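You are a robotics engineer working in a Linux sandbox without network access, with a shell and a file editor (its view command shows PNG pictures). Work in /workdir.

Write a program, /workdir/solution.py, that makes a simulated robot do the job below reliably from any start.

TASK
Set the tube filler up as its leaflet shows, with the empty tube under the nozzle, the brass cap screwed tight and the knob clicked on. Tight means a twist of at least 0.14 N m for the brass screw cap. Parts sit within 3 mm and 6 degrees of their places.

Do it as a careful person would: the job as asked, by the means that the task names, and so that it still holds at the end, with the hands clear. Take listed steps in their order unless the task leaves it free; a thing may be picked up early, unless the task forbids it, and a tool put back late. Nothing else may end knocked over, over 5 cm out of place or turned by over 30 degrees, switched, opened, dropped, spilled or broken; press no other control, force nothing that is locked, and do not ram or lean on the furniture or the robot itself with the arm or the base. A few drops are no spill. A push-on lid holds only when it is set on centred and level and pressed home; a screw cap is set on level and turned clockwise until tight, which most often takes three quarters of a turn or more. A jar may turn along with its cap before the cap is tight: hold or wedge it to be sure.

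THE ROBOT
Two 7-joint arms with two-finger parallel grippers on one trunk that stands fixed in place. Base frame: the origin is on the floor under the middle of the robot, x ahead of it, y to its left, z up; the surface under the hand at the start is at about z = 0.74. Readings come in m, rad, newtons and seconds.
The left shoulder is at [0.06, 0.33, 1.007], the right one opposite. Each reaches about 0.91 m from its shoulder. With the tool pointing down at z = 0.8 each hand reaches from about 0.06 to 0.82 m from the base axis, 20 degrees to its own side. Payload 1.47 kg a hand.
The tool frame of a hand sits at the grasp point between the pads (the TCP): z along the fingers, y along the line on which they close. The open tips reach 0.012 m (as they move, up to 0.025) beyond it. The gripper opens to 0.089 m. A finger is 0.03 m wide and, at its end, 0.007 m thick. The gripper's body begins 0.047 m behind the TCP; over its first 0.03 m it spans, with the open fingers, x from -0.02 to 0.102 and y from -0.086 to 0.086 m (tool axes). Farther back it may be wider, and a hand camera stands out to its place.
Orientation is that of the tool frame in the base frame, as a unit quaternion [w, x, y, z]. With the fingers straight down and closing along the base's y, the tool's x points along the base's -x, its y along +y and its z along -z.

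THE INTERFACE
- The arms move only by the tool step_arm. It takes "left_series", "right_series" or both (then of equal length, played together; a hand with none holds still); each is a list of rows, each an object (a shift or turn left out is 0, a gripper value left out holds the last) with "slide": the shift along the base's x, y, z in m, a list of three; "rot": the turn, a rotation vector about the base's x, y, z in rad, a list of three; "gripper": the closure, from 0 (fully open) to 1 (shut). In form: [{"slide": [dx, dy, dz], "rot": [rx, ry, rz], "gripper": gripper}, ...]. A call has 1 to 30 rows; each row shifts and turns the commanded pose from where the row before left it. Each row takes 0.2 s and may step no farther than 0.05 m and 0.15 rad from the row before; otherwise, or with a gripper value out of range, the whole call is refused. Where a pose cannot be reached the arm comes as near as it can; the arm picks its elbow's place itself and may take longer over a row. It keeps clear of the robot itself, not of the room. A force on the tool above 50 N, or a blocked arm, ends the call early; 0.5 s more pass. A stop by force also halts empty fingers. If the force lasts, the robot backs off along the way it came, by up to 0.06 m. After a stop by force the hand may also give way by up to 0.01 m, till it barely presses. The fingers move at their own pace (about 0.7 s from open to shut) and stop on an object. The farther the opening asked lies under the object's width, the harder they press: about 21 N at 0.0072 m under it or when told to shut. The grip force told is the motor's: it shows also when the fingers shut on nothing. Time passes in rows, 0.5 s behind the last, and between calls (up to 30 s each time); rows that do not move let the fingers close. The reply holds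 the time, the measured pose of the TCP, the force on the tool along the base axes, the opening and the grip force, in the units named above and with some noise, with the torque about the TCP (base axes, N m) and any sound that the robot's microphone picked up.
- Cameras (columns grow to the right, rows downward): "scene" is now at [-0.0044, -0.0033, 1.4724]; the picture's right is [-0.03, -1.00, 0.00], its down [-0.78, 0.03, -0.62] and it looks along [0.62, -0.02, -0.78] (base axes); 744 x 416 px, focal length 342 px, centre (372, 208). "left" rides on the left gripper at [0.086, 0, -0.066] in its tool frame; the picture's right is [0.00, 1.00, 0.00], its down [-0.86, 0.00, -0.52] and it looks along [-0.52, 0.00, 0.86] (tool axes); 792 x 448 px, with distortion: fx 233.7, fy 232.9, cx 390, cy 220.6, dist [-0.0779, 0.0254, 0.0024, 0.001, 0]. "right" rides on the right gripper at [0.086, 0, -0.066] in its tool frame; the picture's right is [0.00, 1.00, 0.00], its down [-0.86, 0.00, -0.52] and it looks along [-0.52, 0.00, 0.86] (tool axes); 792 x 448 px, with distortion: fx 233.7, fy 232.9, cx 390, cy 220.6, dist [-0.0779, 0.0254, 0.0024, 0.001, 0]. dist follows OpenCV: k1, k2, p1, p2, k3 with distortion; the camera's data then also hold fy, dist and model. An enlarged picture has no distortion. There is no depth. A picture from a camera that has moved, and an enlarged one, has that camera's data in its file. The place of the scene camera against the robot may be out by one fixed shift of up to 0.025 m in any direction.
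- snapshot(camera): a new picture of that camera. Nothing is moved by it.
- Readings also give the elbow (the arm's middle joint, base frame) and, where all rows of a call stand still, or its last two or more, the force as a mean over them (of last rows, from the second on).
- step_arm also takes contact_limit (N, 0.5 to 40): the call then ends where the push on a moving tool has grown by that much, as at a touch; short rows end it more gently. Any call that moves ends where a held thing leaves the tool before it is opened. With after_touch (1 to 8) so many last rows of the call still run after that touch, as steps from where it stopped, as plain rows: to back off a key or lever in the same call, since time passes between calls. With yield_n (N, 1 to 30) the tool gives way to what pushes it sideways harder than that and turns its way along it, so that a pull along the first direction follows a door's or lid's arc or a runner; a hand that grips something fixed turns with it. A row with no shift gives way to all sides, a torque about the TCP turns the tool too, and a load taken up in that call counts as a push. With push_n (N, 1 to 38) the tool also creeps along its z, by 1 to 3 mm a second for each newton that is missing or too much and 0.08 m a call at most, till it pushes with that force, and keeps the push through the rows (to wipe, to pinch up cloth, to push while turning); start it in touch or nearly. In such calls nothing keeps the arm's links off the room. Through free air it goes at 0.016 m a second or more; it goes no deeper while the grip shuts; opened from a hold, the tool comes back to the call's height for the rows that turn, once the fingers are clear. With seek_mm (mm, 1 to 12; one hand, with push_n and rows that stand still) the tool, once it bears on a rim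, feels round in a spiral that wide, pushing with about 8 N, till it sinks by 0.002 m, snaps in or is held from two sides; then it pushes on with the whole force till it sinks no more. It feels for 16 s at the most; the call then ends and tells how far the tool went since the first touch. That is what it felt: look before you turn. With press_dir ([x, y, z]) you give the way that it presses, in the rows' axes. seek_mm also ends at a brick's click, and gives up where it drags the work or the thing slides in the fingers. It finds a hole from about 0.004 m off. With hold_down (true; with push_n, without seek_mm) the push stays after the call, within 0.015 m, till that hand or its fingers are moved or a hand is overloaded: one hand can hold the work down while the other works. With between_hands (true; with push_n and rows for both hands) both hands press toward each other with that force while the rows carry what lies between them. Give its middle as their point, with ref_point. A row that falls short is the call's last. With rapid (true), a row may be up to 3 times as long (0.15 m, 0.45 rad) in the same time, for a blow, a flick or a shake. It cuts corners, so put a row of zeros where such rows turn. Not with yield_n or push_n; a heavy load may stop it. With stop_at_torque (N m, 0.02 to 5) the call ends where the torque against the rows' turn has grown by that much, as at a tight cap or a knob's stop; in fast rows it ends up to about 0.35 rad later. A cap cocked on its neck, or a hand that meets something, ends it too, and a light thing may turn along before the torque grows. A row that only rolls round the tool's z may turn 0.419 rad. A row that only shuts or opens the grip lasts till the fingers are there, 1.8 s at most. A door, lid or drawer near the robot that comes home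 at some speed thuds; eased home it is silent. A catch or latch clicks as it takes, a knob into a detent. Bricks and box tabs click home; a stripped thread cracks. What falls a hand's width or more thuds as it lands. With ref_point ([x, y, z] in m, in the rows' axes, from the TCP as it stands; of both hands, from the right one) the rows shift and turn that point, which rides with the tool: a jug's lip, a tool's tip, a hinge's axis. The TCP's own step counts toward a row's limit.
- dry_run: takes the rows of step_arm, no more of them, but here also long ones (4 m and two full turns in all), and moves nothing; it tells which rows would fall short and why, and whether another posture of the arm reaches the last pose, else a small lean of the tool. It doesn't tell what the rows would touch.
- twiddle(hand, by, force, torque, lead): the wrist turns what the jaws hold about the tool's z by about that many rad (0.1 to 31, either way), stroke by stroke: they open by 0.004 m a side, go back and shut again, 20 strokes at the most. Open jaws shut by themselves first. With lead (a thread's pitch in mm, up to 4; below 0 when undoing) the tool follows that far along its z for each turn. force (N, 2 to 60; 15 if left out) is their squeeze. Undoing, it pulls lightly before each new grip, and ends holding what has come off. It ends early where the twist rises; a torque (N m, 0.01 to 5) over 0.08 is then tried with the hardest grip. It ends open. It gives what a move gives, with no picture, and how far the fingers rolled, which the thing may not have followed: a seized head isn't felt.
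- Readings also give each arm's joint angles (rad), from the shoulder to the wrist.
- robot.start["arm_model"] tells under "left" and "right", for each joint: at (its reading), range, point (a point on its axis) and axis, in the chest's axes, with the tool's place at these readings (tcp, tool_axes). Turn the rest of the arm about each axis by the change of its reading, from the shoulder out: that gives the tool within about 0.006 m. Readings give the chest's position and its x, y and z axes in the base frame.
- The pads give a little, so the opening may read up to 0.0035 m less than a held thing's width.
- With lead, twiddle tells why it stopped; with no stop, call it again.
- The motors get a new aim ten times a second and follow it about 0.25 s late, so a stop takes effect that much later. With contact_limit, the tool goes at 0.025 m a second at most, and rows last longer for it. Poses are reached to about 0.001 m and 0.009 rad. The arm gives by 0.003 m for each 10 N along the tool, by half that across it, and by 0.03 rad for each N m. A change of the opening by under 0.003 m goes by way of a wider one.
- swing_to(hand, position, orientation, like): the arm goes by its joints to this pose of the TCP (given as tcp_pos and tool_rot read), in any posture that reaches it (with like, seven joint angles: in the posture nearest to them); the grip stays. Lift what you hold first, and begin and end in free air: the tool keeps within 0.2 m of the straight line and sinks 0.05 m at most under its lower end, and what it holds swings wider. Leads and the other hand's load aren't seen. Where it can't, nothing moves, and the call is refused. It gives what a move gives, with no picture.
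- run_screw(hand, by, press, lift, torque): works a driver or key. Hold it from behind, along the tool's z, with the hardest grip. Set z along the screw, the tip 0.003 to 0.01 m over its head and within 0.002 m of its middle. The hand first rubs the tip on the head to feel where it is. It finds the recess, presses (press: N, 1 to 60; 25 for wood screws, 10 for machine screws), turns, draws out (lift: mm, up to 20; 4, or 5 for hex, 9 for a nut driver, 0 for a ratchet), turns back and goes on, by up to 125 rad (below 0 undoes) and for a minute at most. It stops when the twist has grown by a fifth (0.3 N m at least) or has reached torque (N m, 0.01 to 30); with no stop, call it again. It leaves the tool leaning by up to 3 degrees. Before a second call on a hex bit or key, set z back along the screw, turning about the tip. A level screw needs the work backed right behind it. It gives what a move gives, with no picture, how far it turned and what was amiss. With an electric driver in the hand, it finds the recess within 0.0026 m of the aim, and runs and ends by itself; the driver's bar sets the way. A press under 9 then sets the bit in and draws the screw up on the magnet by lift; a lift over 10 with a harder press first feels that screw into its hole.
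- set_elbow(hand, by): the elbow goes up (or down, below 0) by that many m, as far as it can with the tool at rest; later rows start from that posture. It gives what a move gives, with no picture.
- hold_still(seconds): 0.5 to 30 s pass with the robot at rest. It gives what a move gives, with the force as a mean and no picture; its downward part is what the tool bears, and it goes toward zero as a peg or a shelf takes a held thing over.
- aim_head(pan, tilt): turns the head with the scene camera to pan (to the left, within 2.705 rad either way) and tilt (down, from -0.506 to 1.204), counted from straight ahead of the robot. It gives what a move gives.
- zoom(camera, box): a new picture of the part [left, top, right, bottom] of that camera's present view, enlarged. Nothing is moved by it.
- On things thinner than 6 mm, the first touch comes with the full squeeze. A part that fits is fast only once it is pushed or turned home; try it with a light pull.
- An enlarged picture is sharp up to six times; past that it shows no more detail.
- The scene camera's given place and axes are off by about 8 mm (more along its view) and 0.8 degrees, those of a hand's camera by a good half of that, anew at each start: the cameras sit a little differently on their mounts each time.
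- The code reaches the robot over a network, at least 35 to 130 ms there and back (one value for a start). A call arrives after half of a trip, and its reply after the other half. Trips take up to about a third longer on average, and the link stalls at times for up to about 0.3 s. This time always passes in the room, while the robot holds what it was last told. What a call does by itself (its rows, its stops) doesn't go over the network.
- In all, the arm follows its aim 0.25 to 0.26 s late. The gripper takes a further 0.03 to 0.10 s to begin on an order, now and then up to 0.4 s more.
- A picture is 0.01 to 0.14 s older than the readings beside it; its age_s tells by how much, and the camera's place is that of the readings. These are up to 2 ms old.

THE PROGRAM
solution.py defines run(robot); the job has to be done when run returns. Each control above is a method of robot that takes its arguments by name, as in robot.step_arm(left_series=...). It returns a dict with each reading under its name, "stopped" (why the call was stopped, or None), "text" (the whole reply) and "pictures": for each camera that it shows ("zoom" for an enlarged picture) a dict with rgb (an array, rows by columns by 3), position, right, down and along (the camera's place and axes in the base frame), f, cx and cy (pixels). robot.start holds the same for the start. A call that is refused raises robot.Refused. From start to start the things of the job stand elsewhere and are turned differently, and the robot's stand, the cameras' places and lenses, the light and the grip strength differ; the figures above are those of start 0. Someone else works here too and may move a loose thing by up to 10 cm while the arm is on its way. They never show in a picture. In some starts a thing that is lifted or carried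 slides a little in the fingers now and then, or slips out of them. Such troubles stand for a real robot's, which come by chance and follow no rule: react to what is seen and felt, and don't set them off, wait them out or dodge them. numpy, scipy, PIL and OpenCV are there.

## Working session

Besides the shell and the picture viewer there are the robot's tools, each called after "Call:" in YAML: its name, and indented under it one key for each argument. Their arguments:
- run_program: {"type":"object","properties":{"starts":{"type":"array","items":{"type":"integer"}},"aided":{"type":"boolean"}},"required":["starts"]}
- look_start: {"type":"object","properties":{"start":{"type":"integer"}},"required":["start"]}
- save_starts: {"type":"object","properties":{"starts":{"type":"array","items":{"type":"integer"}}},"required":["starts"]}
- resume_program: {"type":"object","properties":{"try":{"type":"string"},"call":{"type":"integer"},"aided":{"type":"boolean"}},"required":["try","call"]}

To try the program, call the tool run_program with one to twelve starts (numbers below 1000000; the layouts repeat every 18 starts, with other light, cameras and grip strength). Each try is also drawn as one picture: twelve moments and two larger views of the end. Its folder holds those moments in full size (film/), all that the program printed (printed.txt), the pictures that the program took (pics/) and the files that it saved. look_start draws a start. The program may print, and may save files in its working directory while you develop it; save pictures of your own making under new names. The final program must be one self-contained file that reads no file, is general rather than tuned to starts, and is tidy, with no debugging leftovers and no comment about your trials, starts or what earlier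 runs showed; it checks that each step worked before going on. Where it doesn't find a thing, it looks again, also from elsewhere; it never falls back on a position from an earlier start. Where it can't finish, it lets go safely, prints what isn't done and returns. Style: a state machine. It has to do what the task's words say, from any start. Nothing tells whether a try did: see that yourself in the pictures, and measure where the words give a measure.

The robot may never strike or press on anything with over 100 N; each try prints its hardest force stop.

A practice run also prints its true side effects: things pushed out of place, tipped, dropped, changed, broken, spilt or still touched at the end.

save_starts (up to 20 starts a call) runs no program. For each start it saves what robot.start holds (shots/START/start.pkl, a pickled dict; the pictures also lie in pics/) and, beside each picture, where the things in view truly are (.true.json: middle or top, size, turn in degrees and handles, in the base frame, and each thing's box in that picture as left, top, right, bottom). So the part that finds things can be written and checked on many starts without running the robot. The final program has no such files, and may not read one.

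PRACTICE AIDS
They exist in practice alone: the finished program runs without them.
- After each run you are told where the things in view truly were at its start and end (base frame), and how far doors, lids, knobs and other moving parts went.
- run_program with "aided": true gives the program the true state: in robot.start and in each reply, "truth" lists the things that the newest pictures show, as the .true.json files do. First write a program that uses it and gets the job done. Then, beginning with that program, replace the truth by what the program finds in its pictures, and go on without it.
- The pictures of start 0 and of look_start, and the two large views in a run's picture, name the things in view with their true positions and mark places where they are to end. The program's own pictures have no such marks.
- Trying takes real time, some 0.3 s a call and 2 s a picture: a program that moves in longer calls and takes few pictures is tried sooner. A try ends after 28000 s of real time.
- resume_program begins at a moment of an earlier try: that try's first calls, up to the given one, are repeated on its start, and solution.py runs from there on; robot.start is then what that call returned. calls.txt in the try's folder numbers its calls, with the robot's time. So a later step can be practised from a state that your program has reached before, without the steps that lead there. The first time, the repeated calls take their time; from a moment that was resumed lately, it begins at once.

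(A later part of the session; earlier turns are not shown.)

View /tmp/m.png

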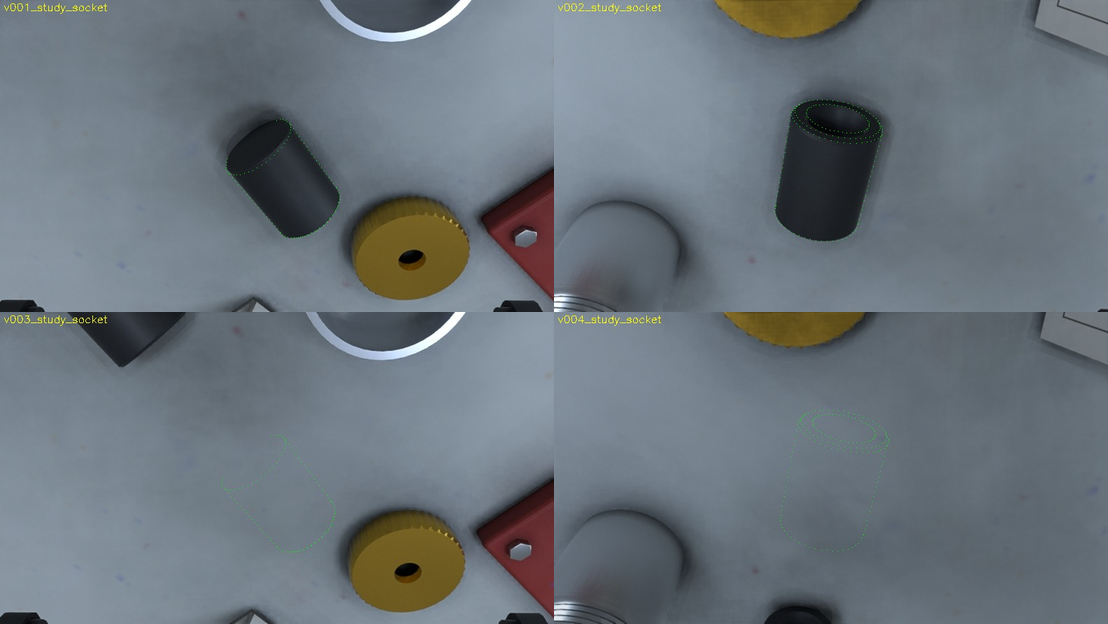

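Call:
run_program:
  starts: [63,64,65,66,67,68]

```text
start 63: the program ran to its end; ended at 2412 s after 971 calls; force stops 0; side effects: none; picture: runs/040_start63/film.png
truly, at the start (base frame, m): tube socket middle [0.611, 0.235, 0.761], turned 87.0 degrees; empty paint tube middle [0.489, 0.152, 0.785], turned -90.0 degrees; yoke middle [0.584, 0.128, 0.756], turned -90.0 degrees; brass nozzle middle [0.677, 0.019, 0.76], turned -51.0 degrees; steel barrel middle [0.45, -0.183, 0.771], turned 7.0 degrees; piston middle [0.659, -0.111, 0.781], turned 2.0 degrees; brass screw cap middle [0.445, 0.005, 0.747], turned -83.0 degrees; palm knob middle [0.355, -0.239, 0.752], turned 30.0 degrees
truly, at the end (base frame, m): tube socket middle [0.534, -0.05, 0.775], turned -47.0 degrees; empty paint tube middle [0.534, -0.05, 0.8], turned 73.0 degrees; yoke middle [0.534, -0.05, 0.852], turned -90.0 degrees; brass nozzle middle [0.534, -0.05, 0.85], turned -171.0 degrees; steel barrel middle [0.534, -0.049, 0.893], turned 34.0 degrees; piston middle [0.534, -0.049, 0.912], turned -15.0 degrees; brass screw cap middle [0.534, -0.049, 0.921], turned -152.0 degrees; palm knob middle [0.534, -0.049, 0.953], turned -161.0 degrees; brass-gear roll middle [0.527, -0.43, 0.774], turned -90.0 degrees; two-gear roll middle [0.599, -0.425, 0.774], turned -90.0 degrees
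carry: the tube socket slipped out of the left hand
carry: the tube socket slipped out of the left hand
carry: the empty tube slipped out of the left hand
carry: the yoke slipped out of the left hand
carry: the yoke slipped out of the right hand
carry: the brass nozzle slipped out of the left hand
put_aside: the brass nozzle slipped out of the left hand
take: the brass nozzle is not between the fingers
carry: the steel barrel slipped out of the right hand
carry: the piston slipped out of the right hand
carry: the brass screw cap slipped out of the right hand
carry: the palm knob slipped out of the right hand
carry: the palm knob slipped out of the left hand
Done: all parts are fitted, the cap is tight and the knob is clicked on.

start 64: the program ran to its end; ended at 1616 s after 690 calls; force stops 0; side effects: none; picture: runs/040_start64/film.png
truly, at the start (base frame, m): tube socket middle [0.661, 0.092, 0.761], turned -138.0 degrees; empty paint tube middle [0.489, 0.152, 0.785], turned -90.0 degrees; yoke middle [0.584, 0.128, 0.756], turned -90.0 degrees; brass nozzle middle [0.452, 0.254, 0.76], turned -28.0 degrees; steel barrel middle [0.425, 0.093, 0.771], turned -132.0 degrees; piston middle [0.407, -0.073, 0.781], turned -126.0 degrees; brass screw cap middle [0.466, -0.291, 0.747], turned -164.0 degrees; palm knob middle [0.677, -0.068, 0.752], turned -157.0 degrees; brass-gear roll middle [0.527, -0.43, 0.774], turned -90.0 degrees; two-gear roll middle [0.599, -0.425, 0.774], turned -90.0 degrees; black-gear roll middle [0.671, -0.422, 0.774], turned -90.0 degrees
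truly, at the end (base frame, m): tube socket middle [0.534, -0.05, 0.775], turned -59.0 degrees; empty paint tube middle [0.534, -0.05, 0.8], turned -122.0 degrees; yoke middle [0.534, -0.049, 0.852], turned -90.0 degrees; brass nozzle middle [0.534, -0.049, 0.85], turned -152.0 degrees; steel barrel middle [0.534, -0.049, 0.893], turned -150.0 degrees; piston middle [0.534, -0.049, 0.912], turned -152.0 degrees; brass screw cap middle [0.534, -0.049, 0.921], turned -172.0 degrees; palm knob middle [0.534, -0.049, 0.953], turned -83.0 degrees; brass-gear roll middle [0.527, -0.43, 0.774], turned -90.0 degrees; two-gear roll middle [0.599, -0.425, 0.774], turned -90.0 degrees
carry: the tube socket slipped out of the left hand
put_aside: the tube socket slipped out of the right hand
carry: the empty tube slipped out of the left hand
carry: the yoke slipped out of the left hand
carry: the brass nozzle slipped out of the left hand
carry: the steel barrel slipped out of the right hand
carry: the piston slipped out of the right hand
take: the brass screw cap slipped out of the right hand
carry: the brass screw cap slipped out of the right hand
carry: the palm knob slipped out of the right hand
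Done: all parts are fitted, the cap is tight and the knob is clicked on.

start 65: the program ran to its end; ended at 1538 s after 641 calls; force stops 0; side effects: none; picture: runs/040_start65/film.png
truly, at the start (base frame, m): tube socket middle [0.73, 0.005, 0.761], turned -94.0 degrees; empty paint tube middle [0.489, 0.202, 0.785], turned -90.0 degrees; yoke middle [0.584, 0.178, 0.756], turned -90.0 degrees; brass nozzle middle [0.465, 0.047, 0.76], turned -140.0 degrees; steel barrel middle [0.676, -0.211, 0.771], turned 98.0 degrees; piston middle [0.683, -0.095, 0.781], turned 180.0 degrees; brass screw cap middle [0.649, 0.038, 0.747], turned 77.0 degrees; palm knob middle [0.49, -0.188, 0.752], turned 112.0 degrees
truly, at the end (base frame, m): tube socket middle [0.534, 0.0, 0.775], turned -44.0 degrees; empty paint tube middle [0.535, 0.001, 0.8], turned 55.0 degrees; yoke middle [0.534, 0.0, 0.852], turned -90.0 degrees; brass nozzle middle [0.534, 0.0, 0.85], turned 100.0 degrees; steel barrel middle [0.534, 0.0, 0.893], turned -11.0 degrees; piston middle [0.534, 0.0, 0.912], turned 177.0 degrees; brass screw cap middle [0.534, 0.0, 0.921], turned -53.0 degrees; palm knob middle [0.534, 0.0, 0.953], turned -161.0 degrees; brass-gear roll middle [0.527, -0.38, 0.774], turned -90.0 degrees; two-gear roll middle [0.599, -0.375, 0.774], turned -90.0 degrees; bearing comb middle [0.549, -0.74, 0.759], turned -90.0 degrees
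carry: the tube socket slipped out of the left hand
carry: the empty tube slipped out of the left hand
carry: the yoke slipped out of the left hand
carry: the brass nozzle slipped out of the right hand
carry: the steel barrel slipped out of the right hand
carry: the steel barrel slipped out of the right hand
carry: the piston slipped out of the right hand
carry: the brass screw cap slipped out of the left hand
survey: there is no clear way for the right hand
carry: the palm knob slipped out of the left hand
Done: all parts are fitted, the cap is tight and the knob is clicked on.

start 66: the program ran to its end; ended at 2390 s after 905 calls; force stops 0; side effects: none; picture: runs/040_start66/film.png
truly, at the start (base frame, m): tube socket middle [0.689, 0.153, 0.761], turned 14.0 degrees; empty paint tube middle [0.489, 0.102, 0.785], turned -90.0 degrees; yoke middle [0.584, 0.078, 0.756], turned -90.0 degrees; brass nozzle middle [0.593, -0.091, 0.76], turned -72.0 degrees; steel barrel middle [0.642, -0.204, 0.771], turned 130.0 degrees; piston middle [0.666, -0.05, 0.781], turned -20.0 degrees; brass screw cap middle [0.41, -0.063, 0.747], turned 14.0 degrees; palm knob middle [0.49, -0.23, 0.752], turned 175.0 degrees; brass-gear roll middle [0.527, -0.48, 0.774], turned -90.0 degrees; two-gear roll middle [0.599, -0.475, 0.774], turned -90.0 degrees
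truly, at the end (base frame, m): tube socket middle [0.533, -0.1, 0.775], turned 63.0 degrees; empty paint tube middle [0.533, -0.099, 0.8], turned 105.0 degrees; yoke middle [0.534, -0.1, 0.852], turned -90.0 degrees; brass nozzle middle [0.534, -0.101, 0.85], turned -75.0 degrees; steel barrel middle [0.534, -0.1, 0.893], turned 100.0 degrees; piston middle [0.534, -0.1, 0.912], turned -13.0 degrees; brass screw cap middle [0.534, -0.1, 0.922], turned 151.0 degrees; palm knob middle [0.534, -0.1, 0.953], turned -131.0 degrees; brass-gear roll middle [0.527, -0.48, 0.774], turned -90.0 degrees; two-gear roll middle [0.599, -0.475, 0.774], turned -90.0 degrees
carry: the tube socket slipped out of the left hand
take: something is in the way at the tube socket
carry: the empty tube slipped out of the left hand
carry: the yoke slipped out of the left hand
take: the yoke slipped out of the right hand
carry: the brass nozzle slipped out of the right hand
carry: the steel barrel slipped out of the right hand
put_aside: the steel barrel slipped out of the right hand
carry: the piston slipped out of the right hand
carry: the brass screw cap slipped out of the left hand
carry: the palm knob slipped out of the right hand
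Done: all parts are fitted, the cap is tight and the knob is clicked on.

start 67: the program ran to its end; ended at 2972 s after 850 calls; force stops 0; side effects: none; picture: runs/040_start67/film.png
truly, at the start (base frame, m): tube socket middle [0.697, 0.149, 0.761], turned -30.0 degrees; empty paint tube middle [0.489, 0.202, 0.785], turned -90.0 degrees; yoke middle [0.584, 0.178, 0.756], turned -90.0 degrees; brass nozzle middle [0.348, 0.014, 0.76], turned -136.0 degrees; steel barrel middle [0.632, -0.124, 0.771], turned 179.0 degrees; piston middle [0.434, 0.019, 0.781], turned -62.0 degrees; brass screw cap middle [0.454, -0.208, 0.747], turned 31.0 degrees; palm knob middle [0.655, -0.019, 0.752], turned -60.0 degrees; brass-gear roll middle [0.527, -0.38, 0.774], turned -90.0 degrees; two-gear roll middle [0.599, -0.375, 0.774], turned -90.0 degrees; black-gear roll middle [0.671, -0.372, 0.774], turned -90.0 degrees
truly, at the end (base frame, m): tube socket middle [0.525, 0.007, 0.776], turned -79.0 degrees; empty paint tube middle [0.549, 0.011, 0.787], turned -91.0 degrees; yoke middle [0.6, 0.017, 0.755], turned -116.0 degrees; brass nozzle middle [0.348, 0.014, 0.76], turned -136.0 degrees; steel barrel middle [0.632, -0.124, 0.771], turned 179.0 degrees; piston middle [0.433, 0.02, 0.781], turned -62.0 degrees; brass screw cap middle [0.454, -0.208, 0.747], turned 31.0 degrees; palm knob middle [0.655, -0.019, 0.752], turned -60.0 degrees; brass-gear roll middle [0.527, -0.38, 0.774], turned -90.0 degrees; two-gear roll middle [0.599, -0.375, 0.774], turned -90.0 degrees; bearing comb middle [0.549, -0.74, 0.759], turned -90.0 degrees
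carry: the tube socket slipped out of the left hand
carry: the tube socket slipped out of the right hand
carry: the empty tube slipped out of the left hand
carry: the yoke slipped out of the left hand
put_aside: the empty tube slipped out of the right hand
look_for: the empty tube is nowhere to be seen
look_for: the empty tube is nowhere to be seen
Not done: fitting the empty tube, fitting the yoke, fitting the brass nozzle, fitting the steel barrel, fitting the piston, fitting the brass screw cap, fitting the palm knob, tightening the cap

start 68: the program ran to its end; ended at 1464 s after 608 calls; force stops 0; side effects: none; picture: runs/040_start68/film.png
truly, at the start (base frame, m): tube socket middle [0.377, 0.095, 0.761], turned -154.0 degrees; empty paint tube middle [0.489, 0.202, 0.785], turned -90.0 degrees; yoke middle [0.584, 0.178, 0.756], turned -90.0 degrees; brass nozzle middle [0.371, 0.191, 0.76], turned 114.0 degrees; steel barrel middle [0.343, -0.168, 0.771], turned 127.0 degrees; piston middle [0.407, -0.083, 0.781], turned 68.0 degrees; brass screw cap middle [0.671, -0.081, 0.747], turned 143.0 degrees; palm knob middle [0.651, -0.206, 0.752], turned -105.0 degrees; brass-gear roll middle [0.527, -0.38, 0.774], turned -90.0 degrees
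truly, at the end (base frame, m): tube socket middle [0.534, 0.0, 0.775], turned -163.0 degrees; empty paint tube middle [0.533, 0.001, 0.8], turned 126.0 degrees; yoke middle [0.535, 0.0, 0.852], turned -90.0 degrees; brass nozzle middle [0.534, 0.0, 0.85], turned -83.0 degrees; steel barrel middle [0.534, 0.0, 0.893], turned 101.0 degrees; piston middle [0.534, 0.0, 0.912], turned 68.0 degrees; brass screw cap middle [0.534, 0.0, 0.921], turned 150.0 degrees; palm knob middle [0.534, 0.0, 0.953], turned -108.0 degrees; brass-gear roll middle [0.527, -0.38, 0.774], turned -90.0 degrees; two-gear roll middle [0.599, -0.375, 0.774], turned -90.0 degrees; bearing comb middle [0.549, -0.74, 0.759], turned -90.0 degrees
carry: the tube socket slipped out of the right hand
carry: the empty tube slipped out of the left hand
carry: the yoke slipped out of the left hand
carry: the brass nozzle slipped out of the right hand
carry: the steel barrel slipped out of the left hand
carry: the piston slipped out of the right hand
carry: the brass screw cap slipped out of the right hand
carry: the palm knob slipped out of the right hand
take: something is in the way at the palm knob
Done: all parts are fitted, the cap is tight and the knob is clicked on.
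```

```bash
cd /workdir; ls; wc -l src/*; cat build.sh; diff -r src dev/src_040 && echo same
```

```text
build.sh
dev
mont.py
pics
runs
shots
solution.py
src
start0
   346 src/a_head.py
   313 src/b_vision.py
   263 src/c_motion.py
   501 src/d_plan.py
   842 src/e_job.py
  2265 total
#!/bin/bash
cd /workdir; cat src/[a-z]_*.py "$@" > solution.py; python3 -c "import ast;ast.parse(open('solution.py').read())"
same
```

```bash
cd /workdir; cat src/a_head.py src/b_vision.py
```

```text
"""Sets the tube filler up as its leaflet shows.

The order is: socket, tube, yoke, nozzle, barrel, piston, screw cap, knob. Things are found by
matching their outlines to the edges in the pictures, and the cameras are calibrated on the
filler's base. A state machine (Job) takes each part from finding it to checking it in its place.
A pose is a pair (position, rotation matrix) in the base frame; shapes are given in mm.
"""
from collections import Counter
from dataclasses import dataclass, field
from functools import lru_cache
from itertools import product

import cv2
import numpy as np
from scipy import ndimage
from scipy.spatial import cKDTree
from scipy.spatial.transform import Rotation

MM = 1e-3
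UP = np.array([0.0, 0.0, 1.0])
TABLE_Z = 0.74
WORK_AREA = (0.22, 0.90), (-0.50, 0.56)
MAPPED_WIDTH = 0.62
SIDE = {"left": 1, "right": -1}
WRIST = 0.247
FOREARM_RADIUS = 0.11
FULL_GAP = 0.089
HOVER = 16 * MM
SQUEEZE = 9 * MM
CAP_TORQUE = 0.22
THREAD_PITCH_MM = 2.0


# ---------------------------------------------------------------- geometry

def turn(vector):
    return cv2.Rodrigues(np.asarray(vector, float))[0]


def spin(angle):
    return turn(UP * angle)


def rotvec(matrix):
    return Rotation.from_matrix(matrix).as_rotvec()


def unit(v):
    v = np.asarray(v, float)
    return v / (np.linalg.norm(v, axis=-1, keepdims=True) + 1e-12)


def length(v):
    return float(np.linalg.norm(v))


def ramp(x, zero, one):
    return np.clip((x - zero) / (one - zero), 0, 1)


def compose(a, b):
    return a[0] + a[1] @ b[0], a[1] @ b[1]


def invert(a):
    return -a[1].T @ a[0], a[1].T


def shifted(pose, by):
    return pose[0] + by, pose[1]


def turned(pose, by, pivot):
    return pivot + turn(by) @ (pose[0] - pivot), turn(by) @ pose[1]


def between(a, b, t):
    return a[0] + (b[0] - a[0]) * t, a[1] @ turn(rotvec(a[1].T @ b[1]) * t)


def placed(points, pose):
    return points @ pose[1].T + pose[0]


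def angle_between(a, b):
    return float(np.arccos(np.clip(a @ b, -1, 1)))


def tilt_of(pose):
    return angle_between(pose[1][:, 2], UP)


def yaw_of(matrix):
    return float(np.arctan2(matrix[1, 0], matrix[0, 0]))


def wrap(angle):
    return (angle + np.pi) % (2 * np.pi) - np.pi


DOWN = np.diag([-1.0, 1.0, -1.0])
HAND_CAMERA = np.array([0.086, 0.0, -0.066]), turn([0, -0.5463, 0]) @ spin(np.pi / 2)


class Lathe:
    """A turned solid: its outline (r, z) from the foot up, and further circles on its faces.

    The outline's corners listed in faint show no usable edge."""

    def __init__(self, outline, marks=(), at=(0, 0), faint=()):
        self.r, self.z = np.array(outline, float).T * MM
        self.z = self.z + np.arange(len(self.z)) * 1e-9
        self.circles = np.array([c for i, c in enumerate(outline) if i not in faint] + list(marks)) * MM
        self.at = np.array([at[0], at[1], 0]) * MM
        self.low = self.at + (-self.r.max(), -self.r.max(), self.z[0])
        self.high = self.at + (self.r.max(), self.r.max(), self.z[-1])

    def inside(self, points, grow):
        p = points - self.at
        radii = [np.interp(p[..., 2] + s * grow, self.z, self.r, left=-1, right=-1) for s in (1, -1)]
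        radius = np.minimum(*radii) if grow < 0 else np.maximum(*radii)
        return np.hypot(p[..., 0], p[..., 1]) < radius + grow

    def edges(self, eye, n):
        """Points and tangents of the circles, and of the contour as seen from eye."""
        eye = eye - self.at
        a = np.arange(n) * 2 * np.pi / n
        ring = np.c_[np.cos(a), np.sin(a), 0 * a]
        points, tangents, valid = [], [], []
        for r, z in self.circles:
            every = 1 if r > 8 * MM else 2
            points.append(r * ring[::every] + UP * z)
            tangents.append(np.cross(UP, ring[::every]))
            valid.append(np.ones(len(points[-1]), bool))
        for r0, z0, r1, z1 in zip(self.r, self.z, self.r[1:], self.z[1:]):
            count = int(min(z1 - z0, 0.06) / 0.1 * n)
            c = (r0 + (r1 - r0) / (z1 - z0) * (eye[2] - z0)) / max(np.hypot(eye[0], eye[1]), 1e-6)
            for s in (1, -1) if count else ():
                b = np.arctan2(eye[1], eye[0]) + s * np.arccos(np.clip(c, -1, 1))
                p0, p1 = (np.array([r * np.cos(b), r * np.sin(b), z]) for r, z in ((r0, z0), (r1, z1)))
                points.append(p0 + (np.arange(count)[:, None] + 0.5) / count * (p1 - p0))
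                tangents.append(np.tile(unit(p1 - p0), (count, 1)))
                valid.append(np.full(count, abs(c) < 1))
        return np.vstack(points) + self.at, np.vstack(tangents), np.concatenate(valid)

    def skin(self):
        """Points all over the surface, a few mm apart."""
        r, z = np.r_[0, self.r, 0], np.r_[self.z[0], self.z, self.z[-1]]
        rings = []
        for i in range(len(r) - 1):
            for t in np.arange(0, 1, 4 * MM / max(np.hypot(r[i + 1] - r[i], z[i + 1] - z[i]), 4 * MM)):
                radius = r[i] + t * (r[i + 1] - r[i])
                a = np.linspace(0, 2 * np.pi, int(radius * 1800) + 1, endpoint=False)
                rings.append(np.c_[radius * np.cos(a), radius * np.sin(a), 0 * a + z[i] + t * (z[i + 1] - z[i])])
        return np.vstack(rings) + self.at


class Block:
    """A box between two corners, with circles (x, y, r) on its top."""

    def __init__(self, low, high, marks=(), foot_shows=True):
        self.low, self.high = np.minimum(low, high) * MM, np.maximum(low, high) * MM
        self.marks = np.array(marks, float).reshape(-1, 3) * MM
        self.levels = (self.high[2], self.low[2]) if foot_shows else (self.high[2],)
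        self.corners = np.array(list(product(*zip(self.low, self.high))))

    def inside(self, points, grow):
        return np.all((points > self.low - grow) & (points < self.high + grow), axis=-1)

    def distance(self, points):
        d = np.maximum(self.low - points, points - self.high)
        return np.linalg.norm(np.maximum(d, 0), axis=-1) + np.minimum(d.max(axis=-1), 0)

    def edges(self, eye, n):
        points, tangents = [], []
        t = np.linspace(0.06, 0.94, n // 2)
        for z in self.levels:
            for i in (0, 1):
                for side in (self.low, self.high):
                    p = np.full((len(t), 3), z)
                    p[:, i] = self.low[i] + t * (self.high[i] - self.low[i])
                    p[:, 1 - i] = side[1 - i]
                    points.append(p)
                    tangents.append(np.tile(np.eye(3)[i], (len(t), 1)))
        a = np.arange(n // 2) * 4 * np.pi / n
        for x, y, r in self.marks:
            points.append(np.c_[x + r * np.cos(a), y + r * np.sin(a), self.high[2] + 0 * a])
            tangents.append(np.c_[-np.sin(a), np.cos(a), 0 * a])
        points = np.vstack(points)
        return points, np.vstack(tangents), np.ones(len(points), bool)

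    def skin(self):
        axes = [np.linspace(a, b, int((b - a) / (4 * MM)) + 2) for a, b in zip(self.low, self.high)]
        points = np.stack(np.meshgrid(*axes), -1).reshape(-1, 3)
        return points[~self.inside(points, -1e-6)]


def edges(solids, pose, eye, n):
    p, R = pose
    points, tangents, valid = (np.concatenate(x) for x in zip(*(s.edges((eye - p) @ R, n) for s in solids)))
    return points @ R.T + p, tangents @ R.T, valid


SIGHT_STEPS = np.r_[np.arange(0.5, 8, 0.5), np.arange(8, 260, 3.0)] * MM


def hidden(points, eye, solids, pose, grow):
    """Which points lie behind these solids, as seen from eye."""
    p, R = pose
    points, eye = (points - p) @ R, (eye - p) @ R
    toward, far = unit(eye - points), np.linalg.norm(eye - points, axis=1, keepdims=True)
    out = np.zeros(len(points), bool)
    for solid in solids:
        aside = np.linalg.norm(np.cross((solid.low + solid.high) / 2 - points, toward), axis=1)
        near = ~out & (aside < length(solid.high - solid.low) / 2 + MM)
        rays = points[near, None] + toward[near, None] * np.minimum(SIGHT_STEPS, far[near] - 0.005)[..., None]
        out[near] = solid.inside(rays, grow).any(axis=1)
    return out


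def finger_reach(gap):
    """How far the finger tips lie beyond the TCP at this opening."""
    return float(np.interp(gap / MM, [10, 32, 46, 56, 70, 89], [25.1, 24.7, 23.4, 22.0, 18.8, 12.0])) * MM


@lru_cache(maxsize=64)
def fingers(gap):
    """The two fingers with their links, in the tool frame."""
    y, tip = gap / 2 / MM, finger_reach(gap) / MM
    return [Block((-x, s * y0, tip - z0), (x, s * y1, tip - z1)) for s in (1, -1) for x, y0, y1, z0, z1 in (
        (15, y, y + 7, 7, 0), (15, y, y + 13, 42, 7), (10, y, y + 22, 56, 40), (8, y, y + 43, 92, 52))]


HAND_BODY = [Block((-22, -50, -100), (22, 50, -47)), Block((-36, -50, -160), (36, 50, -100)),
             Block((-42, -42, -300), (42, 42, -160)), Block((-56, -18, -135), (-22, 18, -82))]
CAMERA_BODY = [Block((22, -16, -108), (118, 16, -58)), Block((25, -8, -140), (90, 8, -85))]


# ---------------------------------------------------------------- the kit

@dataclass(eq=False)
class Thing:
    """A shape, with z up from its foot. For the parts to be fitted, in mm and degrees:

    width: across the grip; grips: heights of the points that the fingers may pinch, the best first;
    bites: how far the finger tips may reach past that point;
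    entry, seat: height of the foot above the base's foot where it can first touch, and when home;
    ledge: the least height above its seat at which it can hang on an edge;
    rests: the tilts at which it lies steadily on the bench;
    coloured: the heights between which it shows its colour."""
    name: str
    colour: str
    solids: list
    width: float = 0
    grips: tuple = ()
    bites: tuple = ()
    entry: float = 0
    seat: float = 0
    ledge: float = 0
    rests: tuple = (0,)
    coloured: tuple = (0, np.inf)
    skin: np.ndarray = field(init=False)
    core: np.ndarray = field(init=False)

    def __post_init__(self):
        for size in ("width", "grips", "bites", "entry", "seat", "ledge", "coloured"):
            setattr(self, size, np.multiply(getattr(self, size), MM))
        self.rests = np.radians(self.rests)
        self.skin = np.vstack([s.skin() for s in self.solids])
        self.box = Block(self.skin.min(0) / MM, self.skin.max(0) / MM)
        self.height = float(self.skin[:, 2].max())
        self.radius = float(np.linalg.norm(self.skin[:, :2], axis=1).max())
        self.round = isinstance(self.solids[0], Lathe)
        points = np.random.default_rng(0).uniform(self.skin.min(0), self.skin.max(0), (4000, 3))
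        points = points[(points[:, 2] > self.coloured[0]) & (points[:, 2] < self.coloured[1])]
        self.core = points[self.solids[0].inside(points, -1.5 * MM)][:24]

    def middle(self, pose):
        return placed(UP * self.height / 2, pose)

    def lowest(self, pose):
        return float(placed(self.skin, pose)[:, 2].min())

    def holds(self, points, pose, grow):
        """Which of the points lie inside the thing."""
        points = placed(points, invert(pose))
        return np.any([solid.inside(points, grow) for solid in self.solids], axis=0)

    def distance(self, points, pose):
        """How far the nearest of the points is from the box or cylinder round the thing, if within 3 cm."""
        points = placed(points, invert(pose))
        points = points[self.box.inside(points, 0.03)]
        if self.round:
            points = np.c_[np.hypot(points[:, 0], points[:, 1]), 0 * points[:, 1], points[:, 2]]
        return self.box.distance(points).min(initial=0.03)

    def upended(self, pose):
        return compose(pose, (UP * self.height, turn([np.pi, 0, 0])))

    def resting(self, R, level):
        """The pose with this rotation that rests on a level, with the middle over x = y = 0."""
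        return UP * (level - (self.skin @ R[2]).min()) - R[:, 2] * (1, 1, 0) * self.height / 2, R

    def stances(self, level, tilts):
        """The resting poses at these tilts, turned every way that makes a difference."""
        turns = [(tilt, yaw) for tilt in tilts for yaw in (
            np.arange(0, 2 * np.pi if self is RACK else np.pi, 0.1) if not self.round
            else np.arange(0, 2 * np.pi, np.pi / 12) if np.sin(tilt) > 0.1 else [0])]
        return [self.resting(spin(yaw) @ turn([0, tilt, 0]), level) for tilt, yaw in turns]


POSTS = [Lathe([(7, 12), (7, 108), (4, 108), (4, 119), (3, 120)], at=(0, y), faint=(0, 2, 3)) for y in (55, -55)]
BASE = Thing("base", "red", [Block((-49.8, -79.8, 0), (49.8, 79.8, 11.7), foot_shows=False),
                             Lathe([(21.7, 12), (21.7, 20)], [(16.7, 20)], faint=(0,)), *POSTS])
BOLT_HEADS = np.vstack([Lathe([(6, 12), (6, 15)], at=at).skin() for at in product((38, -38), (68, -68))])
RACK = Thing("rack", "wood", [Block((-21.8, -57.8, 0), (21.8, 57.8, 33.6), [(0, -28, 12.8), (0, 32, 11)])])
BATTENS = Thing("battens", "wood", [Block((-28, 32, 0), (28, 40, 12)), Block((-28, -40, 0), (28, -32, 12)),
                                    Block((-5, -32, 0), (5, 32, 4))])
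SOCKET = Thing("tube socket", "black", [Lathe([(15, 0), (16, 1), (16, 40.8), (15, 42)], [(11.1, 42)], faint=(0,))],
               width=32, grips=(29, 12), bites=(11, 6, 2), entry=20, seat=14, ledge=5.6, rests=(0, 90, 180))
TUBE = Thing("empty tube", "pale", [Lathe(
    [(7.2, 0), (7.2, 11), (6, 12), (10, 15.7), (10, 82)], [(10, 32.7), (10, 58.1), (10, 68.8)], faint=(1, 2))],
    width=20, grips=(62, 74, 45, 27), bites=(13, 5, 0), entry=56, seat=19, ledge=20, rests=(90, 180),
    coloured=(17, 57))
YOKE = Thing("yoke", "red", [Block((-24, -68, 0), (24, 68, 8), [(0, 55, 4.5), (0, -55, 4.5), (0, 0, 12.5)])],
             width=48, grips=(4,), bites=(10, 2.4), entry=120, seat=108, ledge=6)
NOZZLE = Thing("brass nozzle", "brass", [Lathe(
    [(3, 0), (4.5, 14), (12, 18.5), (12, 26), (26, 26), (26, 32), (19.65, 32), (19.65, 39.3), (18.3, 40.6)],
    faint=(1, 3))], width=52, grips=(29,), bites=(10, 5, 2), entry=116, seat=90, ledge=7, rests=(48.5, 90, 180))
BARREL = Thing("steel barrel", "pale", [Lathe([(23, 0), (23, 62)], [(20.4, 62), (20.4, 0)])],
               width=46, grips=(36, 50, 14), bites=(12, 5), entry=131, seat=122, ledge=7, rests=(0, 90, 180))
PISTON = Thing("piston", "pale", [Lathe(
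    [(18.6, 0), (19.6, 1), (19.6, 13), (18.6, 14), (6, 14), (6, 81), (4.8, 82)], faint=(0, 3))],
    width=12, grips=(70, 45), bites=(13, 5, 0), entry=184, seat=130.7, ledge=30, rests=(0, 101.3))
CAP = Thing("brass screw cap", "brass", [Lathe(
    [(27.8, 0), (27.8, 13.8), (26.9, 14.9)], [(6.4, 14.9), (23.5, 0)], faint=(1,))],
    width=56, grips=(7.5,), bites=(5, 2), entry=213, seat=178.7, ledge=5.3, rests=(0, 90, 180))
KNOB = Thing("palm knob", "black", [Lathe(
    [(11, 0), (11, 7.2), (18, 12), (18, 20.9), (15, 24)], [(6.2, 0)], faint=(1,))],
    width=36, grips=(13,), bites=(7.5, 2), entry=213, seat=201, ledge=5, rests=(0, 59.7, 90, 180))
PARTS = [SOCKET, TUBE, YOKE, NOZZLE, BARREL, PISTON, CAP, KNOB]
RACK_HOLES = [(np.array([0, y, 4]) * MM, np.eye(3)) for y in (32, -28)]
YOKE_STAND = 12 * MM
CAP_TIGHT = 174.6 * MM
BORE_RADIUS = 11.1 * MM
< truncated lines 346-385 >
...       """Which points are out of the picture, or behind the hand or these (solids, pose)."""
        out = ~self.shows(self.project(points))
        for solids, pose in self.blockers + list(blockers):
            if not out.all():
                out[~out] = hidden(points[~out], self.eye, solids, pose, 0.7 * MM)
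        return out

    def normals(self, points, tangents):
        uv = self.project(points)
        t = unit(self.project(points + tangents * 1e-4) - uv)
        return uv, np.stack([-t[..., 1], t[..., 0]], -1)

    @staticmethod
    def sample(image, uv):
        uv = uv.astype(np.float32)
        return cv2.remap(image, uv[..., 0], uv[..., 1], cv2.INTER_LINEAR)

    def gradient(self):
        if "gradient" not in self.cache:
            image = cv2.GaussianBlur(np.log(self.rgb.astype(np.float32) + 40), (0, 0), 1.0)
            self.cache["gradient"] = [cv2.Sobel(image, cv2.CV_32F, d, 1 - d, ksize=1, scale=1.25) for d in (1, 0)]
        return self.cache["gradient"]

    def grain(self, blur):
        """For each pixel, the direction of the edge nearby as (cos, sin) of twice its angle."""
        if blur not in self.cache:
            gx, gy = self.gradient()
            xx, yy, xy = ((a * b).mean(-1) for a, b in ((gx, gx), (gy, gy), (gx, gy)))
            floor = 0.03 ** 2 + 4 * float(np.percentile(xx + yy, 30))
            tensor = np.dstack([xx - yy, 2 * xy]) / (xx + yy + floor)[..., None]
            self.cache[blur] = cv2.GaussianBlur(tensor.astype(np.float32), (0, 0), blur)
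        return self.cache[blur]

    def colour(self, name):
        """For each pixel, how well it fits the named colour (0 to 1)."""
        if name not in self.cache:
            r, g, b = np.moveaxis(cv2.GaussianBlur(self.rgb.astype(np.float32) + 6, (0, 0), 1.0), -1, 0)
            light = (r + g + b) / np.percentile(r + g + b, 80)
            warm, ruddy, green = np.log(r / b), np.log(r * b / g ** 2), np.log(g ** 2 / (r * b))
            grey = ramp(warm, 0.45, 0.25) * ramp(warm, -0.7, -0.5) * ramp(green, 0.35, 0.2)
            maps = {"red": ramp(warm, 0.2, 0.4) * ramp(ruddy, 0.2, 0.4),
                    "brass": ramp(warm, 0.5, 0.8) * ramp(green, 0.1, 0.3),
                    "wood": ramp(warm, 0.2, 0.35) * ramp(ruddy, 0.3, 0.15) * ramp(green, 0.5, 0.3),
                    "black": ramp(light, 0.72, 0.55) * grey,
                    "pale": ramp(light, 0.25, 0.4) * np.maximum(grey, 0.6 * ramp(warm, -0.5, -0.3)),
                    "bench": np.maximum(ramp(light, 0.45, 0.55) * grey, ramp(green, 0.2, 0.3) * ramp(warm, 0.1, 0))}
            self.cache.update({k: v.astype(np.float32) for k, v in maps.items()})
        return self.cache[name]

    def near_edges(self, pixels):
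        """For each pixel, whether there is an edge within so many pixels."""
        if "calm" not in self.cache:
            calm = np.linalg.norm(self.grain(1.0), axis=-1) < 0.25
            self.cache["calm"] = cv2.distanceTransform(calm.astype(np.uint8), cv2.DIST_L2, 3)
        return (self.cache["calm"] < pixels).astype(np.float32)

    def changed_since(self, earlier):
        """For each pixel, whether it looks different in an earlier picture of the same framing."""
        if "changed" not in self.cache:
            now, then = (cv2.GaussianBlur(np.log(v.rgb.astype(np.float32) + 40), (0, 0), 1.5) for v in (self, earlier))
            differs = np.abs(now - then - np.median(now - then, axis=(0, 1))).max(-1) > 0.08
            self.cache["changed"] = cv2.dilate(differs.astype(np.uint8), disc(7))
        return self.cache["changed"]

    def covered_by(self, things):
        """For each pixel, whether it lies on or next to one of these (thing, pose)."""
        mask = np.zeros(self.rgb.shape[:2], np.uint8)
        for thing, pose in things:
            cv2.fillConvexPoly(mask, cv2.convexHull(self.project(placed(thing.skin, pose)).astype(np.int32)), 1)
        return cv2.dilate(mask, disc(15))

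    def nearest_edges(self, uv, normal, reach):
        """For each point, the edge across its normal that lies near and is clear; and its weight."""
        s = np.arange(-np.ceil(reach) - 1, np.ceil(reach) + 1.1, 0.5)
        gx, gy = (self.sample(g, uv[:, None] + normal[:, None] * s[:, None]) for g in self.gradient())
        g = np.sqrt(((gx * normal[:, :1, None] + gy * normal[:, 1:, None]) ** 2).mean(-1))
        peak = (g[:, 1:-1] >= g[:, :-2]) & (g[:, 1:-1] > g[:, 2:])
        k = (peak * np.minimum(g[:, 1:-1], 0.25) * np.exp(-1.5 * (s[1:-1] / reach) ** 2)).argmax(1) + 1
        i = np.arange(len(k))
        a, b, c = g[i, k - 1], g[i, k], g[i, k + 1]
        offset = s[k] + 0.25 * np.clip((a - c) / np.minimum(a - 2 * b + c, -1e-9), -1, 1)
        return uv + normal * offset[:, None], ramp(b, 0.02, 0.12) * peak[i, k - 1]


def outline(view, thing, pose, n, blockers=()):
    """The thing's edge points and tangents, and which of them the view shows."""
    points, tangents, seen = edges(thing.solids, pose, view.eye, n)
    seen &= ~hidden(points, view.eye, thing.solids, pose, -0.15 * MM)
    seen[seen] = ~view.blocked(points[seen], blockers)
    return points, tangents, seen


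def fit(scene, x, spread, reaches):
    """Adjusts x until the outlines lie on the pictures' edges.

    scene(x) lists (view, thing, pose, blockers); spread is how far each x may be off;
    reaches are the search widths in pixels, one for each round."""
    x, spread = np.array(x, float), np.array(spread, float)
    first = x.copy()
    for reach in reaches:
        matches = []
        for view, thing, pose, blockers in scene(x):
            points, tangents, seen = outline(view, thing, pose, 48, blockers)
            uv, normal = view.normals(points[seen], tangents[seen])
            matches.append((seen, normal, *(view.nearest_edges(uv, normal, reach) if len(uv) else (uv, uv[:, 0]))))

        def misses(y):
            return np.concatenate([
                ((view.project(edges(thing.solids, pose, view.eye, 48)[0][seen]) - target) * normal).sum(1)
                for (view, thing, pose, _), (seen, normal, target, _) in zip(scene(y), matches)])

        miss = misses(x)
        slope = np.stack([(misses(x + 1e-3 * spread * e) - miss) / 1e-3 for e in np.eye(len(x))], 1)
        clear = np.concatenate([m[3] for m in matches])
        step = np.zeros(len(x))
        for _ in range(6):
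            w = 0.2 * clear / (1 + ((miss + slope @ step) / (0.45 * reach)) ** 2) ** 2
            step = -np.linalg.solve(slope.T @ (slope * w[:, None]) + np.eye(len(x)),
                                    slope.T @ (w * miss) + (x - first) / spread)
        x = x + step * spread
    return x


def agreement(view, points, tangents, shifts, blur):
    """For each shift and each edge point, how well (-1 to 1) the picture shows that edge."""
    normal = view.normals(points, tangents)[1]
    wanted = np.c_[normal[:, 0] ** 2 - normal[:, 1] ** 2, 2 * normal[:, 0] * normal[:, 1]]
    return (view.sample(view.grain(blur), view.project(points + shifts[:, None])) * wanted).sum(-1)


def scores(view, thing, pose, shifts, grid, blockers=()):
    """How well (0 to 1) the picture fits the thing at pose, shifted by each of shifts (grid apart)."""
    points, tangents, facing = edges(thing.solids, pose, view.eye, 32)
    facing &= ~hidden(points, view.eye, thing.solids, pose, -0.15 * MM)
    seen = np.flatnonzero(facing)[~view.blocked(points[facing], blockers)]
    core = placed(thing.core, pose)
    core = core[~view.blocked(core, blockers)]
    if len(seen) < 12 or len(core) < 1:
        return np.zeros(len(shifts))
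    blur = float(np.clip(round(0.7 * grid / view.pixel_size(pose[0])) / 2, 0.5, 8))
    edge = agreement(view, points[seen], tangents[seen], shifts, blur).mean(1)
    tint = view.sample(view.colour(thing.colour), view.project(core + shifts[:, None])).mean(1)
    if length(thing.middle(pose) - view.eye) < 0.145:
        tint = np.maximum(tint, 0.7)  # a thing this near upsets the camera's exposure
    return edge * tint * ramp(len(seen) / facing.sum(), 0.05, 0.45)


def score(view, thing, pose, blockers=()):
    return float(scores(view, thing, pose, np.zeros((1, 3)), 0, blockers)[0])


def evidence(view, thing, pose, blockers=()):
    """The edges that are there less those that are not: tells apart poses of the same silhouette."""
    points, tangents, seen = outline(view, thing, pose, 48, blockers)
    if not seen.any():
        return 0.0
    return float((agreement(view, points[seen], tangents[seen], np.zeros((1, 3)), 0.5) - 0.3).sum())


def thread_shows(view, pose, blockers=()):
    """How strongly the ridges of the barrel's thread show at its top end."""
    low, high, pitch = THREAD_RIDGES
    z = np.linspace(low, high, 60)
    eye = placed(view.eye, invert(pose))
    a = np.arctan2(eye[1], eye[0]) + np.linspace(-0.7, 0.7, 15)
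    points = placed(BARREL.radius * np.c_[np.cos(a), np.sin(a), 0 * a][:, None] + UP * z[:, None], pose)
    points = points[~view.blocked(points[:, 30], blockers)]
    if np.hypot(eye[0], eye[1]) < 2 * BARREL.radius or len(points) < 3:
        return 0.0
    shade = view.sample(np.log(view.rgb.mean(-1, dtype=np.float32) + 40), view.project(points)).mean(0)
    ripple = (shade - np.polyval(np.polyfit(z, shade, 2), z)) * np.hanning(len(z))
    return float(abs(np.mean(ripple * np.exp(2j * np.pi * z / pitch))))


def bore_shows(view, pose, blockers=()):
    """How clearly the socket's top face shows the bore (above 0) or none (below 0); 0 where it is out of sight."""
    a = np.arange(0, 2 * np.pi, np.pi / 18)
    radii = BORE_RADIUS + np.array([-4, -3, -2, -1, 1, 1.7, 2.4]) * MM
    points = placed(np.c_[np.cos(a), np.sin(a), 0 * a][:, None] * radii[:, None] + UP * SOCKET.height, pose)
    points = points[~view.blocked(points[:, 0], blockers) & ~view.blocked(points[:, -1], blockers)]
    if len(points) < 14 or unit(view.eye - points.mean((0, 1))) @ pose[1][:, 2] < 0.15:
        return 0.0
    shade = view.sample(cv2.GaussianBlur(np.log(view.rgb.mean(-1, dtype=np.float32) + 20), (0, 0), 1.0),
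                        view.project(points))
    return float(np.log(np.abs(shade[:, :4] - shade[:, 4:].mean(1, keepdims=True)).mean() / 0.085 + 0.05))


def right_way_round(view, part, pose, blockers=()):
    """For a part whose ends have the same outline: above 0 if the picture shows it this way round, below 0 if
    the other way round; 1 is a clear sign."""
    sign, scale = {SOCKET: (bore_shows, 1), BARREL: (thread_shows, 0.004),
                   CAP: (lambda v, p, b: evidence(v, CAP, p, b), 10)}.get(part, (lambda *_: 0, 1))
    return float(np.clip((sign(view, pose, blockers) - sign(view, part.upended(pose), blockers)) / scale, -2, 2))


def lattice(x_range, y_range, grid):
    x, y = np.meshgrid(*(np.arange(a, b + 1e-9, grid) for a, b in (x_range, y_range)))
    return np.c_[x.ravel(), y.ravel(), np.zeros(x.size)]


def around(point, by):
    return (point[0] - by, point[0] + by), (point[1] - by, point[1] + by)


def settle(views, thing, pose, spread, span, blockers=(), axes=np.eye(3)):
    """The pose nearby that fits the views best. spread: for the shifts along and the turns about the axes."""
    free = np.flatnonzero(spread)
    pivot = thing.middle(pose)

    def moved(x):
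        d = np.zeros(6)
        d[free] = x
        return shifted(turned(pose, axes @ d[3:], pivot), axes @ d[:3])

    wide = max(span / views[0].pixel_size(pivot), 3)
    reaches = np.r_[np.geomspace(wide, 2, 3 + int(np.log2(wide))), 1.5]
    return moved(fit(lambda x: [(view, thing, moved(x), blockers) for view in views], np.zeros(len(free)),
                     np.array(spread)[free], reaches))


def search(view, thing, stances, area, keep=3, grid=3 * MM, blockers=()):
    """The best (score, pose) for the thing anywhere in area; stances are poses at x = y = 0."""
    cells = lattice(*area, grid)
    middles = cells + thing.middle(stances[0])
    busy = view.near_edges(1.2 * thing.radius / view.pixel_size(middles.mean(0)))
    cells = cells[np.concatenate([view.sample(busy, view.project(some[:, None]))[:, 0] > 0.5
                                  for some in np.array_split(middles, len(cells) // 30000 + 1)])]
    if not len(cells):
        return []
    tile = 0.15 * length(view.eye - middles.mean(0))
    hits = []
    for stance in stances:
        core = placed(thing.core[:6], stance)
        tint = np.concatenate([view.sample(view.colour(thing.colour), view.project(core + some[:, None])).mean(1)
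                               for some in np.array_split(cells, len(cells) // 30000 + 1)])
        likely = cells[tint > 0.35]
        tiles = np.floor((likely[:, :2] - cells[:, :2].min(0)) / tile) @ (1, 1000)
        for t in np.unique(tiles):
            group = likely[tiles == t]
            middle = group.mean(0)
            s = scores(view, thing, shifted(stance, middle), group - middle, grid)
            for _ in range(2):
                best = group[s.argmax()]
                hits.append((s.max(), shifted(stance, best)))
                s[np.linalg.norm(group - best, axis=1) < 0.02] = -1
    found, tried = [], []
    for rough, pose in sorted(hits, key=lambda h: -h[0]):
        if len(tried) >= 2 * keep + 2 or rough < 0.08:
            break
        if all(length(pose[0] - p) > 0.008 or length(pose[1][:, 2] - R[:, 2]) > 0.4 for p, R in tried):
            tried.append(pose)
            fine = lattice(*around((0, 0), grid), grid / 4)
            pose = shifted(pose, fine[scores(view, thing, pose, fine, grid / 4, blockers).argmax()])
            turns = not thing.round or abs(pose[1][2, 2]) < 0.99
            pose = settle([view], thing, pose, [2 * MM, 2 * MM, 0, 0, 0, 0.1 * turns], (1 + 2 * turns) * MM, blockers)
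            found.append((score(view, thing, pose, blockers), pose))
    return sorted(found, key=lambda h: -h[0])[:keep]


def clutter(view, where, least=0):
    """Points on whatever stands on the bench besides the known things, taken to be low at its rim.

    What covers fewer pixels than least is left out."""
    unknown = 1 - view.covered_by(where.items())
    taken = (np.linalg.norm(view.grain(0.5), axis=-1) > 0.45) | (view.colour("bench") < 0.1)
    taken = cv2.morphologyEx(taken.astype(np.uint8) * unknown, cv2.MORPH_CLOSE, disc(23)) * unknown
    _, blob, stats, _ = cv2.connectedComponentsWithStats(cv2.morphologyEx(taken, cv2.MORPH_OPEN, disc(15)))
    taken = (blob > 0) & (stats[blob, cv2.CC_STAT_AREA] > least)
    step = 0.012
    points = np.stack(np.mgrid[0.3:1.1:step, -MAPPED_WIDTH:MAPPED_WIDTH:step, TABLE_Z:TABLE_Z + 0.26:step], -1)
    uv = np.clip(np.round(view.project(points)).astype(int), 0, np.array(taken.shape[::-1]) - 1)
    solid = np.logical_and.accumulate(taken[uv[..., 1], uv[..., 0]], axis=2)
    inward = ndimage.distance_transform_edt(solid[..., 0]) * step
    solid &= solid[..., 2:3] & (points[..., 2] - TABLE_Z < 0.05 + 1.6 * inward[..., None])
    return points[solid & ~ndimage.binary_erosion(solid, border_value=1)]
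```

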